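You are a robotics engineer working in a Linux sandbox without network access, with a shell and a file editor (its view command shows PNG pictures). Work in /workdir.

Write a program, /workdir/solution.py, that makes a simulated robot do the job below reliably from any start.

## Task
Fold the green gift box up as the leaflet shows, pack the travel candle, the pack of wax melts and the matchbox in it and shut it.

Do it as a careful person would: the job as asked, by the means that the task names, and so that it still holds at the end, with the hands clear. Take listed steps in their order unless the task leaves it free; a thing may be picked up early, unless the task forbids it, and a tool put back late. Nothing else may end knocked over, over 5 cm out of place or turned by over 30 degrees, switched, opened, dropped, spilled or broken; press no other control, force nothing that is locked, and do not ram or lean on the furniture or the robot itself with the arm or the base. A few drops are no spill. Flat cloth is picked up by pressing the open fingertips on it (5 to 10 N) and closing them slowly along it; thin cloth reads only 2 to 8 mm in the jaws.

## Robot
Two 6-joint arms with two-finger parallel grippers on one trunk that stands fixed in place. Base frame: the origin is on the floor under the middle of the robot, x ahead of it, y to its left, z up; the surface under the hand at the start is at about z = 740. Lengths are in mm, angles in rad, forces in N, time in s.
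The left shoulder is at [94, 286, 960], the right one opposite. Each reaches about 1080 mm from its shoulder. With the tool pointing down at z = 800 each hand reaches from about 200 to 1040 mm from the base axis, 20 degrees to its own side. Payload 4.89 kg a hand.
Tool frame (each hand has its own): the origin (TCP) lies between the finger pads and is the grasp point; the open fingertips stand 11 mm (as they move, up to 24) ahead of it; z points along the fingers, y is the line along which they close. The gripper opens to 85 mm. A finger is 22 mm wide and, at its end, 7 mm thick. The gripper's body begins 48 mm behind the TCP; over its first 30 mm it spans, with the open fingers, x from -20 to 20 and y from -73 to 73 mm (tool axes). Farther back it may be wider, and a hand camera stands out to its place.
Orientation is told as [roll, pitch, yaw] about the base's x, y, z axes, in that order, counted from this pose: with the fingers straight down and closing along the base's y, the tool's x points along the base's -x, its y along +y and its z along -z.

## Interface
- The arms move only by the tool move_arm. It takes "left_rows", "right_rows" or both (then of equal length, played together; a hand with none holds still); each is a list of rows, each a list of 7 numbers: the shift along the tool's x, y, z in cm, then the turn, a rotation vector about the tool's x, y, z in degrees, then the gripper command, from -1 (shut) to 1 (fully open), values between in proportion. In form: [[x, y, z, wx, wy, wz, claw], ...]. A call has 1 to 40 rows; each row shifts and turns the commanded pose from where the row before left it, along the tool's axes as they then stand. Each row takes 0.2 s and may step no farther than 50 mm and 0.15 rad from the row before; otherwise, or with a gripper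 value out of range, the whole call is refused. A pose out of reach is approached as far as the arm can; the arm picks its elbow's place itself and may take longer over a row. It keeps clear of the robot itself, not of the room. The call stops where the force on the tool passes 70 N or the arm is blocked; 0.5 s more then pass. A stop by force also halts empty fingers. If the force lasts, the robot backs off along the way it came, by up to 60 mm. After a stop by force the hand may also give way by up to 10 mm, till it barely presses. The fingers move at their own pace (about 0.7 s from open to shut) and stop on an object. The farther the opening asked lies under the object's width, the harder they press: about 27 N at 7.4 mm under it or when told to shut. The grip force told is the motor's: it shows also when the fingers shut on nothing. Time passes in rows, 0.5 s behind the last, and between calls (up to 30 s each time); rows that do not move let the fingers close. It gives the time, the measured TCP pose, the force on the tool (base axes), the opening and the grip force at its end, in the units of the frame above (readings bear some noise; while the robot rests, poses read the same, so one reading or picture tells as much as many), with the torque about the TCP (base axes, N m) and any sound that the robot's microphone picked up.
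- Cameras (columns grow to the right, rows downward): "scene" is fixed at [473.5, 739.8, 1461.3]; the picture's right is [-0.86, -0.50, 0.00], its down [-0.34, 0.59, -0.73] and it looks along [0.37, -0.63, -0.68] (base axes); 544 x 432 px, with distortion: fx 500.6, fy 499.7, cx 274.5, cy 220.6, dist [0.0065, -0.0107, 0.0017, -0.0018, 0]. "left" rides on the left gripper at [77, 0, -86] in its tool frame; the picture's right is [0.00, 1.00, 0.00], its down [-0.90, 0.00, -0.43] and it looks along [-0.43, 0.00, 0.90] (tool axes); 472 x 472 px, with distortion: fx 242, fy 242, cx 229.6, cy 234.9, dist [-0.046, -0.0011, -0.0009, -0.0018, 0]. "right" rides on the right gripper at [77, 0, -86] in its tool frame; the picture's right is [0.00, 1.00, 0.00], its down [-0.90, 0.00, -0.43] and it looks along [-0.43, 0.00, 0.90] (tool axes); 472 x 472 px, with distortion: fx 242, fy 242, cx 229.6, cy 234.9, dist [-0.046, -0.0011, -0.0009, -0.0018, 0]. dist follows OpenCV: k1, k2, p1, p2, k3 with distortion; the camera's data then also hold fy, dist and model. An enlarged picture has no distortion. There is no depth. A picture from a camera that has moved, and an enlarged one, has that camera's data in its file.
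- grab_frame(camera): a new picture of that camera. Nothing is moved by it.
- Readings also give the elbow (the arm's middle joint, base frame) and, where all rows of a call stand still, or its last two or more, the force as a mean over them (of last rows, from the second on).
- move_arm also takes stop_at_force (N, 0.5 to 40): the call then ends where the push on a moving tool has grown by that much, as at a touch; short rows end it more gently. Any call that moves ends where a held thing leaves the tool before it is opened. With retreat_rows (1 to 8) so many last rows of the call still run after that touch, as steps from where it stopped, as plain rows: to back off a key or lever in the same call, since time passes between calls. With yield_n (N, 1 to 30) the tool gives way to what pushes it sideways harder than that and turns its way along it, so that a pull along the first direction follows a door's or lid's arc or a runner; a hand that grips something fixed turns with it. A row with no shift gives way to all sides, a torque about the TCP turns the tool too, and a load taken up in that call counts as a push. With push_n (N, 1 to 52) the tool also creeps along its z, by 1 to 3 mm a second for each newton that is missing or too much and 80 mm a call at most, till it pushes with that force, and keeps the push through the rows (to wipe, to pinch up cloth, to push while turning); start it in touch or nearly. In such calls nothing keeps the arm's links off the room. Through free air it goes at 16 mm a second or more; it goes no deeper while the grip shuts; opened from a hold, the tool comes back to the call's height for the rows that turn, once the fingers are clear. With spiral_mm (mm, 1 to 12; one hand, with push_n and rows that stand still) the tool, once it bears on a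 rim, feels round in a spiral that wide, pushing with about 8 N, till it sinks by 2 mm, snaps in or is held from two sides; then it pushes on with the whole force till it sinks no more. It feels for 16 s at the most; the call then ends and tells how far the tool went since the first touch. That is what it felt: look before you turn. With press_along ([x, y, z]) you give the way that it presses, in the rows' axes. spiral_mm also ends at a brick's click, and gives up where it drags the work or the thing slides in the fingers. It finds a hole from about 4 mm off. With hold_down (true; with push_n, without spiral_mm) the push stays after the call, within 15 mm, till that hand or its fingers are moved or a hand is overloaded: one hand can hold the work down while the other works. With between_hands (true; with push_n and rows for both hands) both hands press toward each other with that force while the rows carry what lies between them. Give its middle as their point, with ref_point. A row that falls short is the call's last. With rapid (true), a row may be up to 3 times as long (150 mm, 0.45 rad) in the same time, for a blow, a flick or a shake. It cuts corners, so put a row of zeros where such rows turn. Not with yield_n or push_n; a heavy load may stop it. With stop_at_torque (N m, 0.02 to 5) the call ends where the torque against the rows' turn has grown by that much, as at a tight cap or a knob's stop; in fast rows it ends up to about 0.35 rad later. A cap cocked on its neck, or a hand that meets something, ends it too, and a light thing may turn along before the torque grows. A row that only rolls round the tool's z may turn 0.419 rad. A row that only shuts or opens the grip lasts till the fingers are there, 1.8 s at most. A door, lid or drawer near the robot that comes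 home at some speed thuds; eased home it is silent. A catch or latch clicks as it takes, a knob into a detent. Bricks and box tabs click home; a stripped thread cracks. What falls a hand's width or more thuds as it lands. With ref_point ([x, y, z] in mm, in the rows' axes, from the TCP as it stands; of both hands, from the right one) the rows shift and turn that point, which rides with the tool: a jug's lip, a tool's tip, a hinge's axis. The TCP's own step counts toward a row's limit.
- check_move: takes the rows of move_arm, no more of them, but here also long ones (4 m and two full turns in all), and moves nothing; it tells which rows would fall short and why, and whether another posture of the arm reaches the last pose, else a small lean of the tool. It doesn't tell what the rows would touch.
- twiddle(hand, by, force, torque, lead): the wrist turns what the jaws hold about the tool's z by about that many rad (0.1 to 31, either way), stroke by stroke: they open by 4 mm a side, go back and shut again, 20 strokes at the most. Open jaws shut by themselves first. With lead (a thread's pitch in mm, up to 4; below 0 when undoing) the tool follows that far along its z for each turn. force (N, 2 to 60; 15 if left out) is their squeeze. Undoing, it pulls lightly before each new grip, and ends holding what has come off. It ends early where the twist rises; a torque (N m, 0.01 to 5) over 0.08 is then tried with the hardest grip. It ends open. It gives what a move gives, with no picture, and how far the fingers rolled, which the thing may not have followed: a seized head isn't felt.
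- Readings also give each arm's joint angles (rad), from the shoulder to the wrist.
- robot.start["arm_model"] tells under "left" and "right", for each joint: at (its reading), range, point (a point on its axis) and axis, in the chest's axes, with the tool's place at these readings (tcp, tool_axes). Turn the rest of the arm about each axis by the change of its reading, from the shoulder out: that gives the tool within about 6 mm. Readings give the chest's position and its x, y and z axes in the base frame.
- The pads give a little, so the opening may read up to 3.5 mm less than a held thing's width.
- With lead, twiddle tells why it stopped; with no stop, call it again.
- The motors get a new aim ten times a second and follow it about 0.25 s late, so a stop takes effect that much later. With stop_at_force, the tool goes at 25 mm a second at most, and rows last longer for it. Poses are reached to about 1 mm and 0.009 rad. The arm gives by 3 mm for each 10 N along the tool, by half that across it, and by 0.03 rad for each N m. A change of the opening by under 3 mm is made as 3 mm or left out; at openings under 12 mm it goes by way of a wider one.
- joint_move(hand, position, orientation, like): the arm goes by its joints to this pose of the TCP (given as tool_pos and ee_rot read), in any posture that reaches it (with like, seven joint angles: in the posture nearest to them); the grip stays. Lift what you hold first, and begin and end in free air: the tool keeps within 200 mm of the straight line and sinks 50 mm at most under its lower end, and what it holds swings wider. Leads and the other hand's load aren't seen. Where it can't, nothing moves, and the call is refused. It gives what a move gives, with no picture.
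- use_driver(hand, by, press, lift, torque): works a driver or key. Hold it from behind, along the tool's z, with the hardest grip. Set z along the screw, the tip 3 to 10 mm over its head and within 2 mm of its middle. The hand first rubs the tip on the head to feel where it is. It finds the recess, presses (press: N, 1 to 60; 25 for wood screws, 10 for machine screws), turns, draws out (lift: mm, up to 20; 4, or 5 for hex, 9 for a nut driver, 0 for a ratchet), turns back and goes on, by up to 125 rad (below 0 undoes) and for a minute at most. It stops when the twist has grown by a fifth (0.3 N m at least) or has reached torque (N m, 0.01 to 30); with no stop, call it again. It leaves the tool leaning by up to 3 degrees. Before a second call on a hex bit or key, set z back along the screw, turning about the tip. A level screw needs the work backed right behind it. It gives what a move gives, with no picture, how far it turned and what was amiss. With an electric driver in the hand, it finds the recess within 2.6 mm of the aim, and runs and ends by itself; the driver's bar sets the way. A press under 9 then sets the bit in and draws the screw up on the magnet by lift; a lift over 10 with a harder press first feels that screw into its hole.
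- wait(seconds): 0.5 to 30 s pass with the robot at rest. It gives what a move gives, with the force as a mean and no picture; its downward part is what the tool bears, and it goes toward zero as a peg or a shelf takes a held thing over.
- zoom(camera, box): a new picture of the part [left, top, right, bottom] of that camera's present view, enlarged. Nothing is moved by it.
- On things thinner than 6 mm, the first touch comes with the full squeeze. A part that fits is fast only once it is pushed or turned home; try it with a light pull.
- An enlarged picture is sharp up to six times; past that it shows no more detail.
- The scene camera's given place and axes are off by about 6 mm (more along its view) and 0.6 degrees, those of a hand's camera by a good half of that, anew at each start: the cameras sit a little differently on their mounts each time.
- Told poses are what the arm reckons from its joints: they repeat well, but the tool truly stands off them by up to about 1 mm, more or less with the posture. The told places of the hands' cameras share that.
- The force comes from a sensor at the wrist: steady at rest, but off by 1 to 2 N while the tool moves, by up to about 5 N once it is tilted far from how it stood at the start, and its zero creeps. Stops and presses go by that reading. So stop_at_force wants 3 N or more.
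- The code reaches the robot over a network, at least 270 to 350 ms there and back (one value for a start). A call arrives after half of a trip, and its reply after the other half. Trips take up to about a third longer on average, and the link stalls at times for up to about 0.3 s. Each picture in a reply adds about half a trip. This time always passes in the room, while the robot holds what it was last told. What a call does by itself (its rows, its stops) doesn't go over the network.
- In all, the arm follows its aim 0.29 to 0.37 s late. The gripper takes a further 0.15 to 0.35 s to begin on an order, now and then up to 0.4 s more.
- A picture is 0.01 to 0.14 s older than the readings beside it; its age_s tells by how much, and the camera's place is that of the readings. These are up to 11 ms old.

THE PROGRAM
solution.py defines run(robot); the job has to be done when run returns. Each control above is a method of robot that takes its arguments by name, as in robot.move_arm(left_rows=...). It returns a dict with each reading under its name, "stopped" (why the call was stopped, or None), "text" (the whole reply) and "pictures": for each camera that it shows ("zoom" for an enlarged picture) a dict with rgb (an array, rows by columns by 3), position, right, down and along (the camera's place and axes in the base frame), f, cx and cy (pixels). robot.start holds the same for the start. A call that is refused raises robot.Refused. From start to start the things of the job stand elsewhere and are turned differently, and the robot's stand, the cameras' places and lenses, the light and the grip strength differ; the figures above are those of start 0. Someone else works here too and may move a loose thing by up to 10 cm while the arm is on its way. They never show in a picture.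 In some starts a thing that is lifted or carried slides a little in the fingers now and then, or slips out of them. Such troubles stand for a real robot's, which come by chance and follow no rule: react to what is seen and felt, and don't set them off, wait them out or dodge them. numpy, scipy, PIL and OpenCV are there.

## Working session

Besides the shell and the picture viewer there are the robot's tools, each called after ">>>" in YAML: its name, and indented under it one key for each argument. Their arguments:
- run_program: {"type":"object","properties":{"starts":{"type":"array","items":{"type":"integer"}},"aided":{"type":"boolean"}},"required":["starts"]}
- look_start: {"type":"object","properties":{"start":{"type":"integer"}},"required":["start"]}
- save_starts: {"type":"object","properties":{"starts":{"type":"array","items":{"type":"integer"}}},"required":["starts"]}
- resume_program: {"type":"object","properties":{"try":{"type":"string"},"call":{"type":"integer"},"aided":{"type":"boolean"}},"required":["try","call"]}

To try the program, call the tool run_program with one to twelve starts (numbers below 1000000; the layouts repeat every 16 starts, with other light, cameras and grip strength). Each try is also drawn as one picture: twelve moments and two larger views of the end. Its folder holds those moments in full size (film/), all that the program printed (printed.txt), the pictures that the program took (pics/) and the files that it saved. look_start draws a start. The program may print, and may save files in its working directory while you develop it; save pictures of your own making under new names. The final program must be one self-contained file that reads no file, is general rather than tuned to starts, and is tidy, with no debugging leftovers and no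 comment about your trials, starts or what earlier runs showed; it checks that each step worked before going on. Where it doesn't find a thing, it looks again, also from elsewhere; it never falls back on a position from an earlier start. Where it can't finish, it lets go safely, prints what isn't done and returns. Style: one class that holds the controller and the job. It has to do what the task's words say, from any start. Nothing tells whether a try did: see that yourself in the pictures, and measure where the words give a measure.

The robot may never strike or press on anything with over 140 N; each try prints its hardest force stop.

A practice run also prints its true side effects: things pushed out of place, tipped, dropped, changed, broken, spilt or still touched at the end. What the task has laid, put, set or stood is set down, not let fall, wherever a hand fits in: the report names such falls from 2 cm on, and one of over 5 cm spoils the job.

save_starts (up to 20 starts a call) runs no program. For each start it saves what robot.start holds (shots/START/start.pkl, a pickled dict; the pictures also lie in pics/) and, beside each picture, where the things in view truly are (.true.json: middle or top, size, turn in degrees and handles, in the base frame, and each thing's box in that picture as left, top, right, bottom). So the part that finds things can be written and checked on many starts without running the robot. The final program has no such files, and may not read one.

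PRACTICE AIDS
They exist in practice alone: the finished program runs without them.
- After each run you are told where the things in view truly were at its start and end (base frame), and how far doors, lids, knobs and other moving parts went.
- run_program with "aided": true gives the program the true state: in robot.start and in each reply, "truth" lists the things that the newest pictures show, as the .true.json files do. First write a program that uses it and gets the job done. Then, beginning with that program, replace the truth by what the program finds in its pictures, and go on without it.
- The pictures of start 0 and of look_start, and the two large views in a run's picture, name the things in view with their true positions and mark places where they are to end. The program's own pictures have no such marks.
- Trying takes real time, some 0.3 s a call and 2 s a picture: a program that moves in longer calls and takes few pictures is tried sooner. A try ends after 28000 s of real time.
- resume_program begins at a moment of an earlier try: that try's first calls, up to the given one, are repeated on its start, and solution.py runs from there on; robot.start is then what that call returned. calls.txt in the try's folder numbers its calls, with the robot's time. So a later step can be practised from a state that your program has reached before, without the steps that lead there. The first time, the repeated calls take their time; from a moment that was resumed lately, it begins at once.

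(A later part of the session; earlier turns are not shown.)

```bash
cd /workdir && cmp solution.py job.py && cmp solution.py good_067.py && wc solution.py && ls
```

```text
  1936  12596 104187 solution.py
__pycache__
build
dev.py
dev_solution.py
drop_solution.py
drops.txt
ed.py
edgecheck.py
endsheet.py
fake.py
geo.py
good_040.py
good_045.py
good_048.py
good_049.py
good_052.py
good_067.py
job.py
lg
lib.py
offl.py
old
ovl.py
packstat.py
parts
peek_solution.py
pick.py
pics
planstat.py
ps.py
rfake.py
runs
scan.py
sheet
shots
sm
solution.py
stages.py
start0
takes.py
```

```bash
cd /workdir && sed -n 1,420p solution.py
```

```text
"""Folds a roll-end gift box from its flat blank, packs three things in it and shuts it."""
import itertools
import re

import cv2
import numpy as np
from scipy.optimize import least_squares
from scipy.spatial import cKDTree
from scipy.spatial.transform import Rotation

HANDS = ("left", "right")
SIDE = {"left": -1, "right": 1}
OTHER = {"left": "right", "right": "left"}
TOOL_DOWN = np.diag([-1.0, 1.0, -1.0])
X, Y, UP = np.eye(3)
TABLE_Z = 740.0
# The upper corner of the kitchen counter, with some margin, from the near left corner of the table's top.
COUNTER = np.array([177.0, -328.0, 185.0])

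# The left arm; the right one is its mirror image.
ARM_BASE, UPPER_ARM, FOREARM, NECK, HAND = np.array([60.0, 420.0, 960.0]), 425.0, 392.0, 100.0, 242.0
SHOULDER_INSET, FOREARM_INSET, WRIST_INSET = 138.0, 7.0, 134.0
JOINT_LOW, JOINT_HIGH = np.array([[-2.9, -1.6, 0.14, -1.1, 0.3, -3.0], [2.9, 1.9, 2.79, 4.7, 2.84, 3.0]])
LEVERS = np.array([850.0, 850.0, 600.0, 300.0, 270.0, 100.0])
HAND_CAMERA = np.array([77.0, 0.0, -86.0])
# Where the parts begin in the row of balls that encloses an arm.
FIRST_WRIST_BALL, FIRST_HAND_BALL, FIRST_GRIPPER_BALL, FIRST_FINGER_BALL = 17, 24, 30, 38

# The things in packing order: length, width, height, where each is set down and how far it is then pushed aside.
CANDLE, MELTS, MATCHBOX = "travel candle", "pack of wax melts", "matchbox"
THINGS = {
    CANDLE: dict(size=(56, 56, 26), place=(18, 12), push=(29, 7), bite=11, offset=0),
    MELTS: dict(size=(72, 40, 18), place=(-26, 4), push=(-24, 0), bite=11, offset=0),
    MATCHBOX: dict(size=(56, 36, 17), place=(-2, -16), push=None, bite=9, offset=4),
}
# The diameter of the white label on the candle's lid.
LABEL = 47.0

# The box, in its own frame: origin under the middle of its floor, x to the right, y towards the lid.
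CARD = 1.5
HALF_X, HALF_Y = 90.7, 53.6
EAR_X, WING_X, RIM = 88.4, 82.5, 4.7
LID_Y, TUCK_Y, BALANCE_Y = 113.6, 218.1, 57.0
OVERHANG, KNEE = 28.0, 32.0
STAGES = ("edge", "tipping", "ears", "first wall", "second wall", "packing", "closing")
# What a place costs the plan if it leaves an arm next to no room.
TIGHT = 15
OPEN_BOX = {"front": 90, "back": 90, **{f"{hand} {panel}": 90 for hand in HANDS
                                        for panel in ("outer", "rim", "inner", "front ear", "back ear")}}


def both_halves(half):
    return half + [(-x, y) for x, y in reversed(half)]


def strip(x0, y0, x1, y1):
    return [(x0, -y0), (x1, -y1), (x1, y1), (x0, y0)]


def blank_panels():
    """For each panel of the flat blank: the panel it hangs on, a point on its crease, the way it points, its outline."""
    ear = [(EAR_X, 56.5), (133, 56.5), (137, 60), (137, 97.5), (113.5, 111.5), (EAR_X, 112.5)]
    wing = [(WING_X, 114.5), (95, 118), (105, 123.5), (122, 141), (135.5, 159), (135.5, 195), (WING_X, 214)]
    tuck = [(78.5, TUCK_Y), (78.5, 252), (76, 262), (68, 270.5), (57, 273.5)]
    panels = {
        "floor": (None, (0, 0), (0, 1), both_halves([(HALF_X, -HALF_Y), (HALF_X, HALF_Y)])),
        "front": ("floor", (0, -HALF_Y), (0, -1), both_halves([(EAR_X, -HALF_Y), (EAR_X, -113), (10, -113), (7, -105)])),
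        "back": ("floor", (0, HALF_Y), (0, 1), both_halves([(EAR_X, HALF_Y), (EAR_X, LID_Y)])),
        "lid": ("back", (0, LID_Y), (0, 1), both_halves([(83.5, LID_Y), (83.5, TUCK_Y)])),
        "tuck": ("lid", (0, TUCK_Y), (0, 1), both_halves(tuck)),
    }
    for hand, side in SIDE.items():
        for name, parent, crease, outline in [
                ("front ear", "front", EAR_X, [(x, -y) for x, y in ear]), ("back ear", "back", EAR_X, ear),
                ("outer", "floor", HALF_X, strip(HALF_X, 54.5, 150.8, 54.5)),
                ("rim", hand + " outer", 150.8, strip(150.8, 54.5, 155.5, 52)),
                ("inner", hand + " rim", 155.5, strip(155.5, 51.5, 215, 48.5)), ("wing", "lid", WING_X, wing)]:
            panels[f"{hand} {name}"] = parent, (side * crease, 0), (side, 0), [(side * x, y) for x, y in outline]
    return panels


PANELS = blank_panels()


def vec(*values):
    return np.array(values, float)


def unit(v):
    return np.asarray(v, float) / np.linalg.norm(v, axis=-1, keepdims=True)


def dot(a, b):
    return np.sum(a * b, axis=-1)


def sin(degrees):
    return np.sin(np.radians(degrees))


def cos(degrees):
    return np.cos(np.radians(degrees))


def wrap(degrees):
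    return (degrees + 180) % 360 - 180


def turn(axis, degrees):
    return cv2.Rodrigues(unit(axis) * np.radians(degrees))[0]


def rigid(position=(0, 0, 0), axes=np.eye(3)):
    pose = np.eye(4)
    pose[:3, :3], pose[:3, 3] = axes, position
    return pose


def flat(x, y, heading=0.0, z=0.0):
    return rigid((x, y, z), turn(UP, heading))


def hinge(point, axis, degrees):
    """The motion that turns space about a line."""
    axes = turn(axis, degrees)
    return rigid(np.asarray(point, float) - axes @ point, axes)


def carry(pose, points):
    return np.asarray(points, float) @ pose[:3, :3].T + pose[:3, 3]


def within(frame, pose):
    """A pose as seen from a frame."""
    return np.linalg.solve(frame, pose)


def shifted(pose, by):
    return rigid(by) @ pose


def backed(pose, by):
    return pose @ rigid((0, 0, -by))


def heading_of(pose):
    return np.degrees(np.arctan2(pose[1, 0], pose[0, 0]))


def gap(a, b):
    return np.linalg.norm(a[:3, 3] - b[:3, 3])


def turn_between(a, b):
    return Rotation.from_matrix(a[:3, :3].T @ b[:3, :3]).as_rotvec()


def blend(a, b, share):
    return rigid(a[:3, 3] + share * (b[:3, 3] - a[:3, 3]), a[:3, :3] @ cv2.Rodrigues(share * turn_between(a, b))[0])


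def tip_ahead(opening):
    """How far the fingertips stand ahead of the tool's origin."""
    return np.interp(opening, [0, 20, 40, 60, 85], [24, 24, 22.2, 18.6, 11])


def tool(tip, along, camera, opening=0.0, finger=None):
    """The tool pose that points along `along`, camera to the side of `camera`, with `tip` between the
    fingertips or, given `finger`, at the inner edge of the fingertip that lies on that side."""
    z = unit(along)
    x = unit(np.asarray(camera, float) - z * (z @ camera))
    y = np.cross(z, x)
    origin = np.asarray(tip, float) - tip_ahead(opening) * z
    if finger is not None:
        origin = origin - np.sign(y @ finger) * y * opening / 2
    return rigid(origin, np.column_stack([x, y, z]))


def touching(panel, spot, along, camera):
    """The pose of a shut hand whose fingertips touch the outer face of a panel at `spot` (as on the flat blank)."""
    pose = tool((0, 0, 0), along, camera)
    corners = carry(pose, [(x * sx, y * sy, z) for sx in (-1, 1) for sy in (-1, 1)
                           for x, y, z in ((11, 0, 24), (11, 5.8, 24), (7, 13, 17.5))])
    inward = panel[:3, 2]
    depth = corners @ inward
    weights = np.exp((depth - depth.max()) / 2.5)
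    contact = weights @ corners / weights.sum()
    contact += inward * (depth.max() - contact @ inward)
    return shifted(pose, carry(panel, (*spot, 0)) - contact)


def folded(name, angles):
    """Where a panel of the flat blank goes when the creases stand at `angles`."""
    parent, crease, (dx, dy), _ = PANELS[name]
    if parent is None:
        return np.eye(4)
    return folded(parent, angles) @ hinge((*crease, CARD / 2), (dy, -dx, 0), angles.get(name, 0.0))


def outline_of(name):
    return np.array([(x, y, CARD / 2) for x, y in PANELS[name][3]])


def edge_points(name, spacing):
    """Points along a panel's outline, and the outline's direction at each."""
    points, ways, corners = [], [], outline_of(name)
    for a, b in zip(corners, np.roll(corners, -1, 0)):
        count = max(1, round(np.linalg.norm(b - a) / spacing))
        points += [a + (b - a) * (k + 0.5) / count for k in range(count)]
        ways += [unit(b - a)] * count
    return np.array(points), np.array(ways)


def face_points(name):
    """Points all over a panel."""
    edge = edge_points(name, 12)[0]
    return np.vstack([edge.mean(0) + share * (edge - edge.mean(0)) for share in (1.0, 0.7, 0.35)])


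EDGES = {name: edge_points(name, 5) for name in PANELS}
FACES = {name: face_points(name) for name in PANELS}


def card_points(angles):
    return np.vstack([carry(folded(name, angles), points) for name, points in FACES.items()])


def top_points(name):
    """Points all over a thing's top, in the frame of its middle."""
    points = grid(np.linspace(-0.5, 0.5, 11), np.linspace(-0.5, 0.5, 11), 0.5).reshape(-1, 3)
    if name == CANDLE:
        points[:, :2] *= 0.5 / np.maximum(0.5, np.hypot(*points[:, :2].T))[:, None]
    return points * THINGS[name]["size"]


def solve_arm(hand, poses):
    """The elbow-up joint angles for tool poses; a row of NaN for a pose out of reach."""
    poses = np.reshape(poses, (-1, 4, 4)) * vec(1, -SIDE[hand], 1, 1)[:, None]
    x, z = poses[:, :3, 0], poses[:, :3, 2]
    wrist = poses[:, :3, 3] - HAND * z - ARM_BASE
    with np.errstate(invalid="ignore"):
        bearing = np.arctan2(wrist[:, 1], wrist[:, 0]) + np.arcsin(WRIST_INSET / np.hypot(wrist[:, 0], wrist[:, 1]))
        out = np.outer(np.cos(bearing), X) + np.outer(np.sin(bearing), Y)
        across = np.cross(UP, out)
        neck = unit(np.cross(z, across))
        far, high = dot(wrist - NECK * neck, out), (wrist - NECK * neck)[:, 2]
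        elbow = np.arccos((far ** 2 + high ** 2 - UPPER_ARM ** 2 - FOREARM ** 2) / (2 * UPPER_ARM * FOREARM))
        shoulder = np.arctan2(far, high) - np.arctan2(FOREARM * np.sin(elbow), UPPER_ARM + FOREARM * np.cos(elbow))
        joints = np.column_stack([-bearing, shoulder, elbow, shoulder + elbow + np.arctan2(neck[:, 2], dot(neck, out)),
                                  np.arccos(-dot(z, across)), np.arctan2(dot(np.cross(neck, x), z), -dot(neck, x))])
    joints[~((joints > JOINT_LOW) & (joints < JOINT_HIGH)).all(1)] = np.nan
    return joints


def place_arm(hand, joints, opening=85.0):
    """The tool poses at these joint angles, and for each the balls (x, y, z, radius) that enclose the arm."""
    bearing, shoulder, elbow, pitch, tilt, roll = np.reshape(joints, (-1, 6)).T[:, :, None]
    out = np.cos(bearing) * X - np.sin(bearing) * Y
    across = np.cross(UP, out)
    start = ARM_BASE - SHOULDER_INSET * across
    bend = start + UPPER_ARM * (np.sin(shoulder) * out + np.cos(shoulder) * UP)
    inner_bend = bend + (SHOULDER_INSET - FOREARM_INSET) * across
    end = inner_bend + FOREARM * (np.sin(shoulder + elbow) * out + np.cos(shoulder + elbow) * UP)
    nape = end - (WRIST_INSET - FOREARM_INSET) * across
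    neck = np.cos(pitch - shoulder - elbow) * out + np.sin(pitch - shoulder - elbow) * UP
    z = np.sin(tilt) * np.cross(across, neck) - np.cos(tilt) * across
    x = np.sin(roll) * np.cross(z, neck) - np.cos(roll) * neck
    y, tcp = np.cross(z, x), nape + NECK * neck + HAND * z
    links = [(start, bend, 62, 6), (bend - 20 * across, inner_bend, 62, 3), (inner_bend, end, 48, 8),
             (end + 15 * across, nape, 45, 4), (nape - 20 * neck, nape + NECK * neck, 45, 3),
             (tcp - 275 * z, tcp - 100 * z, 43, 6), (tcp - 35 * x - 102 * z, tcp + 78 * x - 100 * z, 24, 4),
             (tcp - 50 * y - 66 * z, tcp + 50 * y - 66 * z, 25, 4)]
    for way in (-1, 1):
        tip = tcp + way * (opening / 2 + 3) * y + (tip_ahead(opening) - 10) * z
        links.append((tip, tip + way * 7 * y - 42 * z, 13, 3))
    mirror = vec(1, -SIDE[hand], 1)
    balls = np.concatenate([np.dstack([np.linspace(a, b, count, axis=1) * mirror, np.full((len(a), count), radius)])
                            for a, b, radius, count in links], axis=1)
    poses = np.tile(np.eye(4), (len(tcp), 1, 1))
    poses[:, :3] = np.stack([x * mirror, np.cross(z * mirror, x * mirror), z * mirror, tcp * mirror], axis=2)
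    return poses, balls


def swept(hand, poses):
    """The balls that enclose the arm at any of these tool poses."""
    balls = place_arm(hand, solve_arm(hand, poses))[1].reshape(-1, 4)
    return balls[~np.isnan(balls[:, 0])]


def as_balls(points, radius):
    return np.c_[points, np.full(len(points), radius)]


def room_between(balls, others):
    """For each posture of an arm, the least distance to any of the other balls."""
    others = np.reshape(others, (-1, 4))
    apart = np.linalg.norm(balls[:, :, None, :3] - others[:, :3], axis=3) - balls[:, :, None, 3] - others[:, 3]
    return apart.min(axis=(1, 2))


def reachable(hand, poses):
    return not np.isnan(solve_arm(hand, poses)).any()


def camera_pose(picture):
    return rigid(picture["position"], np.column_stack([picture[axis] for axis in ("right", "down", "along")]))


def is_card(colour):
    return (colour[..., 0] < -0.17) & (colour[..., 1] < -0.08)


def is_wood(colour):
    red, blue, value = np.moveaxis(colour, -1, 0)
    return (red > 0) & (red < 0.6) & (blue < -0.25) & (value > 30) & (red - blue > np.interp(value, [80, 180], [0.6, 0.42]))


def is_thing(name, colour, shade):
    """The melts are purple, the matchbox is red, and the candle tin has a white label on top. In the shade all is
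    darker and warmer."""
    red, blue, value = np.moveaxis(colour, -1, 0)
    if name == MELTS:
        return (red > 0.08) & (blue > 0.18 - shade) & (value > 40 - 50 * shade)
    if name == MATCHBOX:
        return (red > 0.58 + shade / 2) & (blue > -0.5 - shade) & (red + blue > 0.3) & (value > 50 - 80 * shade)
    return (red > -0.09) & (red < 0.17 + shade) & (blue > -0.27 - shade) & (blue < 0.11) & (value > 105 - 250 * shade)


def grid(xs, ys, z=0.0):
    return np.dstack([*np.meshgrid(xs, ys), np.full((len(ys), len(xs)), z)])


def disc(radius):
    return cv2.getStructuringElement(cv2.MORPH_ELLIPSE, (2 * round(radius) + 1,) * 2)


# Hand poses in the box's frame.

def table_pin(hand, panel):
    """Shut fingertips just over the floor or the tuck flap of the flat card, the hand leaning to its own side."""
    x, y, lean = {"floor": (55, 22, -0.2), "tuck": (62, 255, 0.3)}[panel]
    return tool((SIDE[hand] * x, y, 7), (-0.8 * SIDE[hand], -lean, -1), -Y)


def front_grip(hand, angle=90.0, tipped=0.0):
    """The hand holds the front wall at `angle`, with the floor `tipped` about its back crease."""
    side = SIDE[hand]
    grip = tool((35 * side, -HALF_Y - 23, CARD / 2), (-side * sin(25), cos(25), 0), side * X)
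    return hinge((0, HALF_Y, CARD / 2), -X, tipped) @ folded("front", {"front": angle}) @ grip


def tipping_path(hand):
    """The floor is tipped over until the back crease is folded far enough to stay up."""
    return [shifted(front_grip(hand, 50 - 68 * tipped / 140, tipped), (1 + sin(tipped)) * UP) for tipped in range(0, 141, 10)]


def leaning_path(hand):
    """The fingertips lean the back wall and the lid away from the box's floor."""
    side = SIDE[hand]
    return [tool(carry(folded("lid", {"back": angle}), (side * 60, LID_Y + 35, 7)), (-0.8 * side, 0.6, -1), -Y)
            for angle in (88, 66, 44)]


def ear_path(hand, wall):
    """The fingertips sweep an ear round to 160 degrees, from where it springs back to a right angle."""
    side, way = SIDE[hand], {"front": -1, "back": 1}[wall]
    name, path = f"{hand} {wall} ear", []
    for angle in range(-35, 161, 15):
        if wall == "back":
            # The hand turns its narrow side to the lid's wing, which swings forward with the back wall.
            stand, lean = 60, np.interp(angle, [0, 80, 130, 160], [0.1, -0.65, -0.65, -0.55])
            out, roll = np.interp(angle, [70, 130], [1.15, 0.8]), np.interp(angle, [15, 120], [0, 85])
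        else:
            stand, lean, out, roll = 90, np.interp(angle, [0, 160], [0.2, -0.1]), 0.45, 0
        panel = folded(name, {wall: stand, name: angle})
        pose = touching(panel, (side * (EAR_X + 36), way * (HALF_Y + 26)), (-side * out, -way * lean, -1),
                        (side * cos(roll), -sin(roll), 0))
        path.append(shifted(pose, UP * max(0.0, 17 - carry(pose, (0, 0, 24))[2])))
    return [shifted(path[0], (side * 50, 0, 40) if wall == "back" else 70 * UP)] + path


def ear_grip(hand, angle):
    """The hand holds the back wall at `angle` by its ear."""
    side, name = SIDE[hand], hand + " back ear"
    grip = tool((side * (EAR_X + 22), HALF_Y + 26, CARD / 2), (-side * sin(34), -cos(34), 0), side * X)
    return folded(name, {"back": angle, name: 90}) @ grip


def tilting_motions(towards, swing):
    """The box is tilted over the crease of a side wall, which then stands off the table. A hand that would run out
    of reach swings the box round meanwhile."""
    side = SIDE[towards]
    return [flat(0, 0, -side * swing * share, 1) @ hinge((side * HALF_X, 0, 0), side * Y, 55 * share)
            for share in np.linspace(0, 1, 6)]


def side_wall_path(hand):
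    """The fingertips go under the side wall and push it upright. They slide down it only once it is steep, or its
    edge would catch under the finger's knuckle."""
    side, path = SIDE[hand], []
    for outer, curl, spot in [(12, 0, 262), (12, 0, 200), (30, 2, 200), (48, 4, 200), (64, 8, 197), (76, 8, 184), (83, 3, 162),
                              (88, 0, 142), (91, 0, 134)]:
        angles = {hand + " outer": outer, hand + " rim": curl, hand + " inner": curl}
        panel = folded(hand + (" inner" if spot > 155 else " outer"), angles)
        path.append(touching(panel, (side * spot, 0), (-side * sin(48), 0, -cos(48)), -Y))
    path[0][2, 3] = path[1][2, 3] = path[1][2, 3] + 3
    return path


def rolling_path(hand):
    """Poses and openings: one finger rolls the inner wall over while the other backs the outer wall."""
    side, path = SIDE[hand], []
    for outer, curl in [(42, 0), (56, 2), (70, 12), (82, 22), (88, 30)] + [(90, c) for c in (38, 45, 52, 59, 66, 72)]:
        angles = {hand + " outer": outer, hand + " rim": curl, hand + " inner": curl}
        tip = carry(folded(hand + " inner", angles), (side * np.interp(curl, [45, 60], [199, 204]), -4, 0))
        tilt = np.interp(curl, [45, 72], [48, 0])
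        opening = max((HALF_X + CARD / 2 - side * tip[0]) / cos(tilt), 58 if curl < 45 else 0)
        path.append((tool(tip, (-side * sin(tilt), 0, -cos(tilt)), -Y, opening, UP - side * X), opening))
    return path
```

>>> run_program:
  starts: [600,601,602,603,604,605,606,607,608,609,610,611]
  aided: false

```text
start 600: the program ran to its end; ended at 971 s after 325 calls; force stops 0; side effects: none; picture: runs/068_start600/film.png
truly, at the start (base frame, mm): green gift box middle [754.0, 198.0, 741.0], turned -150.0 degrees; travel candle middle [1022.0, 209.0, 753.0], turned -24.0 degrees; green gift box inside top [756.0, 195.0, 742.0], turned -150.0 degrees; pack of wax melts middle [800.0, -167.0, 749.0], turned -13.0 degrees; matchbox middle [623.0, -9.0, 748.0], turned 17.0 degrees; green gift box front wall middle [712.0, 270.0, 741.0], turned to 0.0 degrees (shut 90.0, open 0.0); green gift box right lid wing middle [747.0, 1.0, 741.0], turned to 0.0 degrees (shut 90.0, open 0.0); green gift box right front ear middle [616.0, 213.0, 741.0], turned to -0.0 degrees (shut 90.0, open 0.0); green gift box left front ear middle [809.0, 325.0, 741.0], turned to -0.0 degrees (shut 90.0, open 0.0); green gift box right back ear middle [698.0, 71.0, 741.0], turned to 0.0 degrees (shut 90.0, open 0.0); pillar candle middle [813.0, -417.0, 795.0], turned 135.0 degrees; green gift box right inner wall middle [594.0, 105.0, 741.0], turned to 0.0 degrees (shut 90.0, open 0.0); green gift box right outer wall middle [649.0, 138.0, 741.0], turned to -0.0 degrees (shut 90.0, open 0.0); green gift box tuck flap middle [877.0, -14.0, 741.0], turned to -0.0 degrees (shut 90.0, open 0.0); green gift box right wall top middle [621.0, 121.0, 741.0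], turned to 0.0 degrees (shut 90.0, open 0.0); green gift box lid middle [837.0, 55.0, 741.0], turned to -0.0 degrees (shut 90.0, open 0.0)
truly, at the end (base frame, mm): green gift box middle [678.0, 121.0, 741.0], turned -106.0 degrees; travel candle middle [681.0, 73.0, 755.0], turned -47.0 degrees; green gift box inside top [682.0, 120.0, 742.0], turned -106.0 degrees; matchbox middle [672.0, 128.0, 750.0], turned -15.0 degrees; green gift box left wall top middle [701.0, 206.0, 801.0], turned to 88.5 degrees (shut 90.0, open 0.0); green gift box left lid wing middle [699.0, 200.0, 777.0], turned to 91.4 degrees (shut 90.0, open 0.0); green gift box left outer wall middle [702.0, 209.0, 771.0], turned to 89.6 degrees (shut 90.0, open 0.0); green gift box left inner wall middle [701.0, 204.0, 772.0], turned to 91.6 degrees (shut 90.0, open 0.0); green gift box left front ear middle [672.0, 214.0, 770.0], turned to 89.5 degrees (shut 90.0, open 0.0); green gift box lid middle [678.0, 121.0, 799.0], turned to 91.1 degrees (shut 90.0, open 0.0); green gift box back wall middle [729.0, 107.0, 771.0], turned to 91.0 degrees (shut 90.0, open 0.0); green gift box tuck flap middle [628.0, 135.0, 770.0], turned to 88.5 degrees (shut 90.0, open 0.0); green gift box front wall middle [626.0, 135.0, 771.0], turned to 89.4 degrees (shut 90.0, open 0.0); green gift box right wall top middle [654.0, 35.0, 801.0], turned to 89.2 degrees (shut 90.0, open 0.0); green gift box right front ear middle [625.0, 44.0, 770.0], turned to 89.7 degrees (shut 90.0, open 0.0); green gift box right outer wall middle [653.0, 33.0, 771.0], turned to 89.6 degrees (shut 90.0, open 0.0)
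truly, parts that move: green gift box front wall turns from 90 (shut) to 0 (open) degrees: 0 at the start, -16.1 to 141.2 on the way, 89.4 at the end; green gift box right lid wing turns from 90 (shut) to 0 (open) degrees: 0 at the start, 0 to 154 on the way, 91.2 at the end; green gift box right front ear turns from 90 (shut) to 0 (open) degrees: -0 at the start, -4 to 155.4 on the way, 89.7 at the end; green gift box left front ear turns from 90 (shut) to 0 (open) degrees: -0 at the start, -1.3 to 155.2 on the way, 89.5 at the end; green gift box right back ear turns from 90 (shut) to 0 (open) degrees: 0 at the start, 0 to 160.9 on the way, 89.9 at the end; green gift box right inner wall turns from 90 (shut) to 0 (open) degrees: 0 at the start, 0 to 106.5 on the way, 91.1 at the end; green gift box right outer wall turns from 90 (shut) to 0 (open) degrees: -0 at the start, -0.5 to 90.4 on the way, 89.6 at the end; green gift box tuck flap turns from 90 (shut) to 0 (open) degrees: -0 at the start, -0.1 to 115.3 on the way, 88.5 at the end
The box is folded, packed and shut.

start 601: the program ran to its end; ended at 1010 s after 363 calls; force stops 0; side effects: none; picture: runs/068_start601/film.png
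truly, at the start (base frame, mm): green gift box middle [833.0, 138.0, 741.0], turned 55.0 degrees; travel candle middle [919.0, 521.0, 753.0], turned 122.0 degrees; green gift box inside top [830.0, 140.0, 742.0], turned 55.0 degrees; pack of wax melts middle [837.0, -109.0, 749.0], turned 22.0 degrees; matchbox middle [932.0, -132.0, 748.0], turned 69.0 degrees; green gift box tuck flap middle [632.0, 278.0, 741.0], turned to -0.0 degrees (shut 90.0, open 0.0); green gift box left inner wall middle [727.0, -14.0, 741.0], turned to 0.0 degrees (shut 90.0, open 0.0); green gift box left wall top middle [745.0, 12.0, 741.0], turned to 0.0 degrees (shut 90.0, open 0.0); green gift box lid middle [697.0, 233.0, 741.0], turned to -0.0 degrees (shut 90.0, open 0.0); green gift box left lid wing middle [636.0, 148.0, 741.0], turned to 0.0 degrees (shut 90.0, open 0.0); green gift box left back ear middle [702.0, 93.0, 741.0], turned to 0.0 degrees (shut 90.0, open 0.0); green gift box left outer wall middle [764.0, 39.0, 741.0], turned to -0.0 degrees (shut 90.0, open 0.0); green gift box right lid wing middle [756.0, 320.0, 741.0], turned to 0.0 degrees (shut 90.0, open 0.0); green gift box left front ear middle [836.0, -1.0, 741.0], turned to -0.0 degrees (shut 90.0, open 0.0); green gift box back wall middle [764.0, 186.0, 741.0], turned to -0.0 degrees (shut 90.0, open 0.0); green gift box right back ear middle [830.0, 277.0, 741.0], turned to 0.0 degrees (shut 90.0, open 0.0)
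truly, at the end (base frame, mm): green gift box middle [742.0, 134.0, 741.0], turned -89.0 degrees; travel candle middle [757.0, 88.0, 755.0], turned 88.0 degrees; pack of wax melts middle [747.0, 187.0, 751.0], turned -3.0 degrees; matchbox middle [726.0, 138.0, 750.0], turned 2.0 degrees; green gift box right wall top middle [744.0, 45.0, 801.0], turned to 88.8 degrees (shut 90.0, open 0.0); green gift box right front ear middle [713.0, 45.0, 770.0], turned to 89.5 degrees (shut 90.0, open 0.0); green gift box right outer wall middle [744.0, 43.0, 771.0], turned to 89.6 degrees (shut 90.0, open 0.0); green gift box right lid wing middle [743.0, 52.0, 777.0], turned to 90.0 degrees (shut 90.0, open 0.0); green gift box right inner wall middle [744.0, 48.0, 772.0], turned to 91.5 degrees (shut 90.0, open 0.0); green gift box right back ear middle [773.0, 46.0, 769.0], turned to 89.5 degrees (shut 90.0, open 0.0); green gift box lid middle [742.0, 134.0, 799.0], turned to 91.1 degrees (shut 90.0, open 0.0); green gift box front wall middle [688.0, 133.0, 771.0], turned to 89.4 degrees (shut 90.0, open 0.0); green gift box tuck flap middle [690.0, 133.0, 770.0], turned to 88.5 degrees (shut 90.0, open 0.0); green gift box back wall middle [795.0, 135.0, 771.0], turned to 91.0 degrees (shut 90.0, open 0.0); green gift box left wall top middle [741.0, 223.0, 801.0], turned to 89.0 degrees (shut 90.0, open 0.0); green gift box left lid wing middle [740.0, 216.0, 777.0], turned to 91.8 degrees (shut 90.0, open 0.0)
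truly, parts that move: green gift box tuck flap turns from 90 (shut) to 0 (open) degrees: -0 at the start, -0 to 119.2 on the way, 88.5 at the end; green gift box left inner wall turns from 90 (shut) to 0 (open) degrees: 0 at the start, 0 to 106.5 on the way, 91.2 at the end; green gift box left wall top turns from 90 (shut) to 0 (open) degrees: 0 at the start, 0 to 102.3 on the way, 89 at the end; green gift box lid turns from 90 (shut) to 0 (open) degrees: -0 at the start, -19.5 to 91.1 on the way, 91.1 at the end; green gift box left lid wing turns from 90 (shut) to 0 (open) degrees: 0 at the start, 0 to 155.5 on the way, 91.8 at the end; green gift box left back ear turns from 90 (shut) to 0 (open) degrees: 0 at the start, 0 to 160.7 on the way, 89.5 at the end; green gift box left outer wall turns from 90 (shut) to 0 (open) degrees: -0 at the start, -1.4 to 90.5 on the way, 89.6 at the end; green gift box right lid wing turns from 90 (shut) to 0 (open) degrees: 0 at the start, 0 to 152.6 on the way, 90 at the end
The pack of wax melts has slipped from the right hand.
The box is folded, packed and shut.

start 602: the program ran to its end; ended at 909 s after 318 calls; force stops 0; side effects: none; picture: runs/068_start602/film.png
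truly, at the start (base frame, mm): green gift box middle [728.0, 94.0, 741.0], turned -67.0 degrees; travel candle middle [904.0, 563.0, 753.0], turned 62.0 degrees; green gift box inside top [732.0, 96.0, 742.0], turned -67.0 degrees; pack of wax melts middle [756.0, -161.0, 749.0], turned 41.0 degrees; matchbox middle [641.0, -277.0, 748.0], turned 120.0 degrees; green gift box left front ear middle [609.0, 166.0, 741.0], turned to -0.0 degrees (shut 90.0, open 0.0); green gift box left inner wall middle [656.0, 265.0, 741.0], turned to 0.0 degrees (shut 90.0, open 0.0); green gift box left wall top middle [669.0, 236.0, 741.0], turned to 0.0 degrees (shut 90.0, open 0.0); green gift box right front ear middle [697.0, -41.0, 741.0], turned to -0.0 degrees (shut 90.0, open 0.0); green gift box left outer wall middle [681.0, 206.0, 741.0], turned to -0.0 degrees (shut 90.0, open 0.0); green gift box front wall middle [652.0, 62.0, 741.0], turned to 0.0 degrees (shut 90.0, open 0.0); green gift box right inner wall middle [800.0, -76.0, 741.0], turned to 0.0 degrees (shut 90.0, open 0.0); green gift box right wall top middle [788.0, -47.0, 741.0], turned to 0.0 degrees (shut 90.0, open 0.0); green gift box right outer wall middle [776.0, -17.0, 741.0], turned to -0.0 degrees (shut 90.0, open 0.0); green gift box left back ear middle [760.0, 229.0, 741.0], turned to 0.0 degrees (shut 90.0, open 0.0); green gift box back wall middle [805.0, 127.0, 741.0], turned to -0.0 degrees (shut 90.0, open 0.0)
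truly, at the end (base frame, mm): green gift box middle [695.0, 82.0, 741.0], turned -91.0 degrees; travel candle middle [711.0, 34.0, 755.0], turned 59.0 degrees; green gift box inside top [699.0, 82.0, 742.0], turned -91.0 degrees; pack of wax melts middle [703.0, 135.0, 751.0], turned -1.0 degrees; matchbox middle [679.0, 84.0, 750.0], turned 179.0 degrees; green gift box right wall top middle [694.0, -7.0, 801.0], turned to 89.3 degrees (shut 90.0, open 0.0); green gift box right front ear middle [664.0, -6.0, 770.0], turned to 89.8 degrees (shut 90.0, open 0.0); green gift box right outer wall middle [694.0, -9.0, 771.0], turned to 89.6 degrees (shut 90.0, open 0.0); green gift box right lid wing middle [694.0, 0.0, 777.0], turned to 90.8 degrees (shut 90.0, open 0.0); green gift box right inner wall middle [694.0, -4.0, 772.0], turned to 91.0 degrees (shut 90.0, open 0.0); green gift box right back ear middle [724.0, -6.0, 769.0], turned to 90.0 degrees (shut 90.0, open 0.0); green gift box lid middle [695.0, 82.0, 799.0], turned to 91.1 degrees (shut 90.0, open 0.0); green gift box front wall middle [641.0, 83.0, 771.0], turned to 89.4 degrees (shut 90.0, open 0.0); green gift box tuck flap middle [643.0, 83.0, 770.0], turned to 88.5 degrees (shut 90.0, open 0.0); green gift box left wall top middle [696.0, 171.0, 801.0], turned to 88.8 degrees (shut 90.0, open 0.0); green gift box back wall middle [748.0, 82.0, 771.0], turned to 91.0 degrees (shut 90.0, open 0.0)
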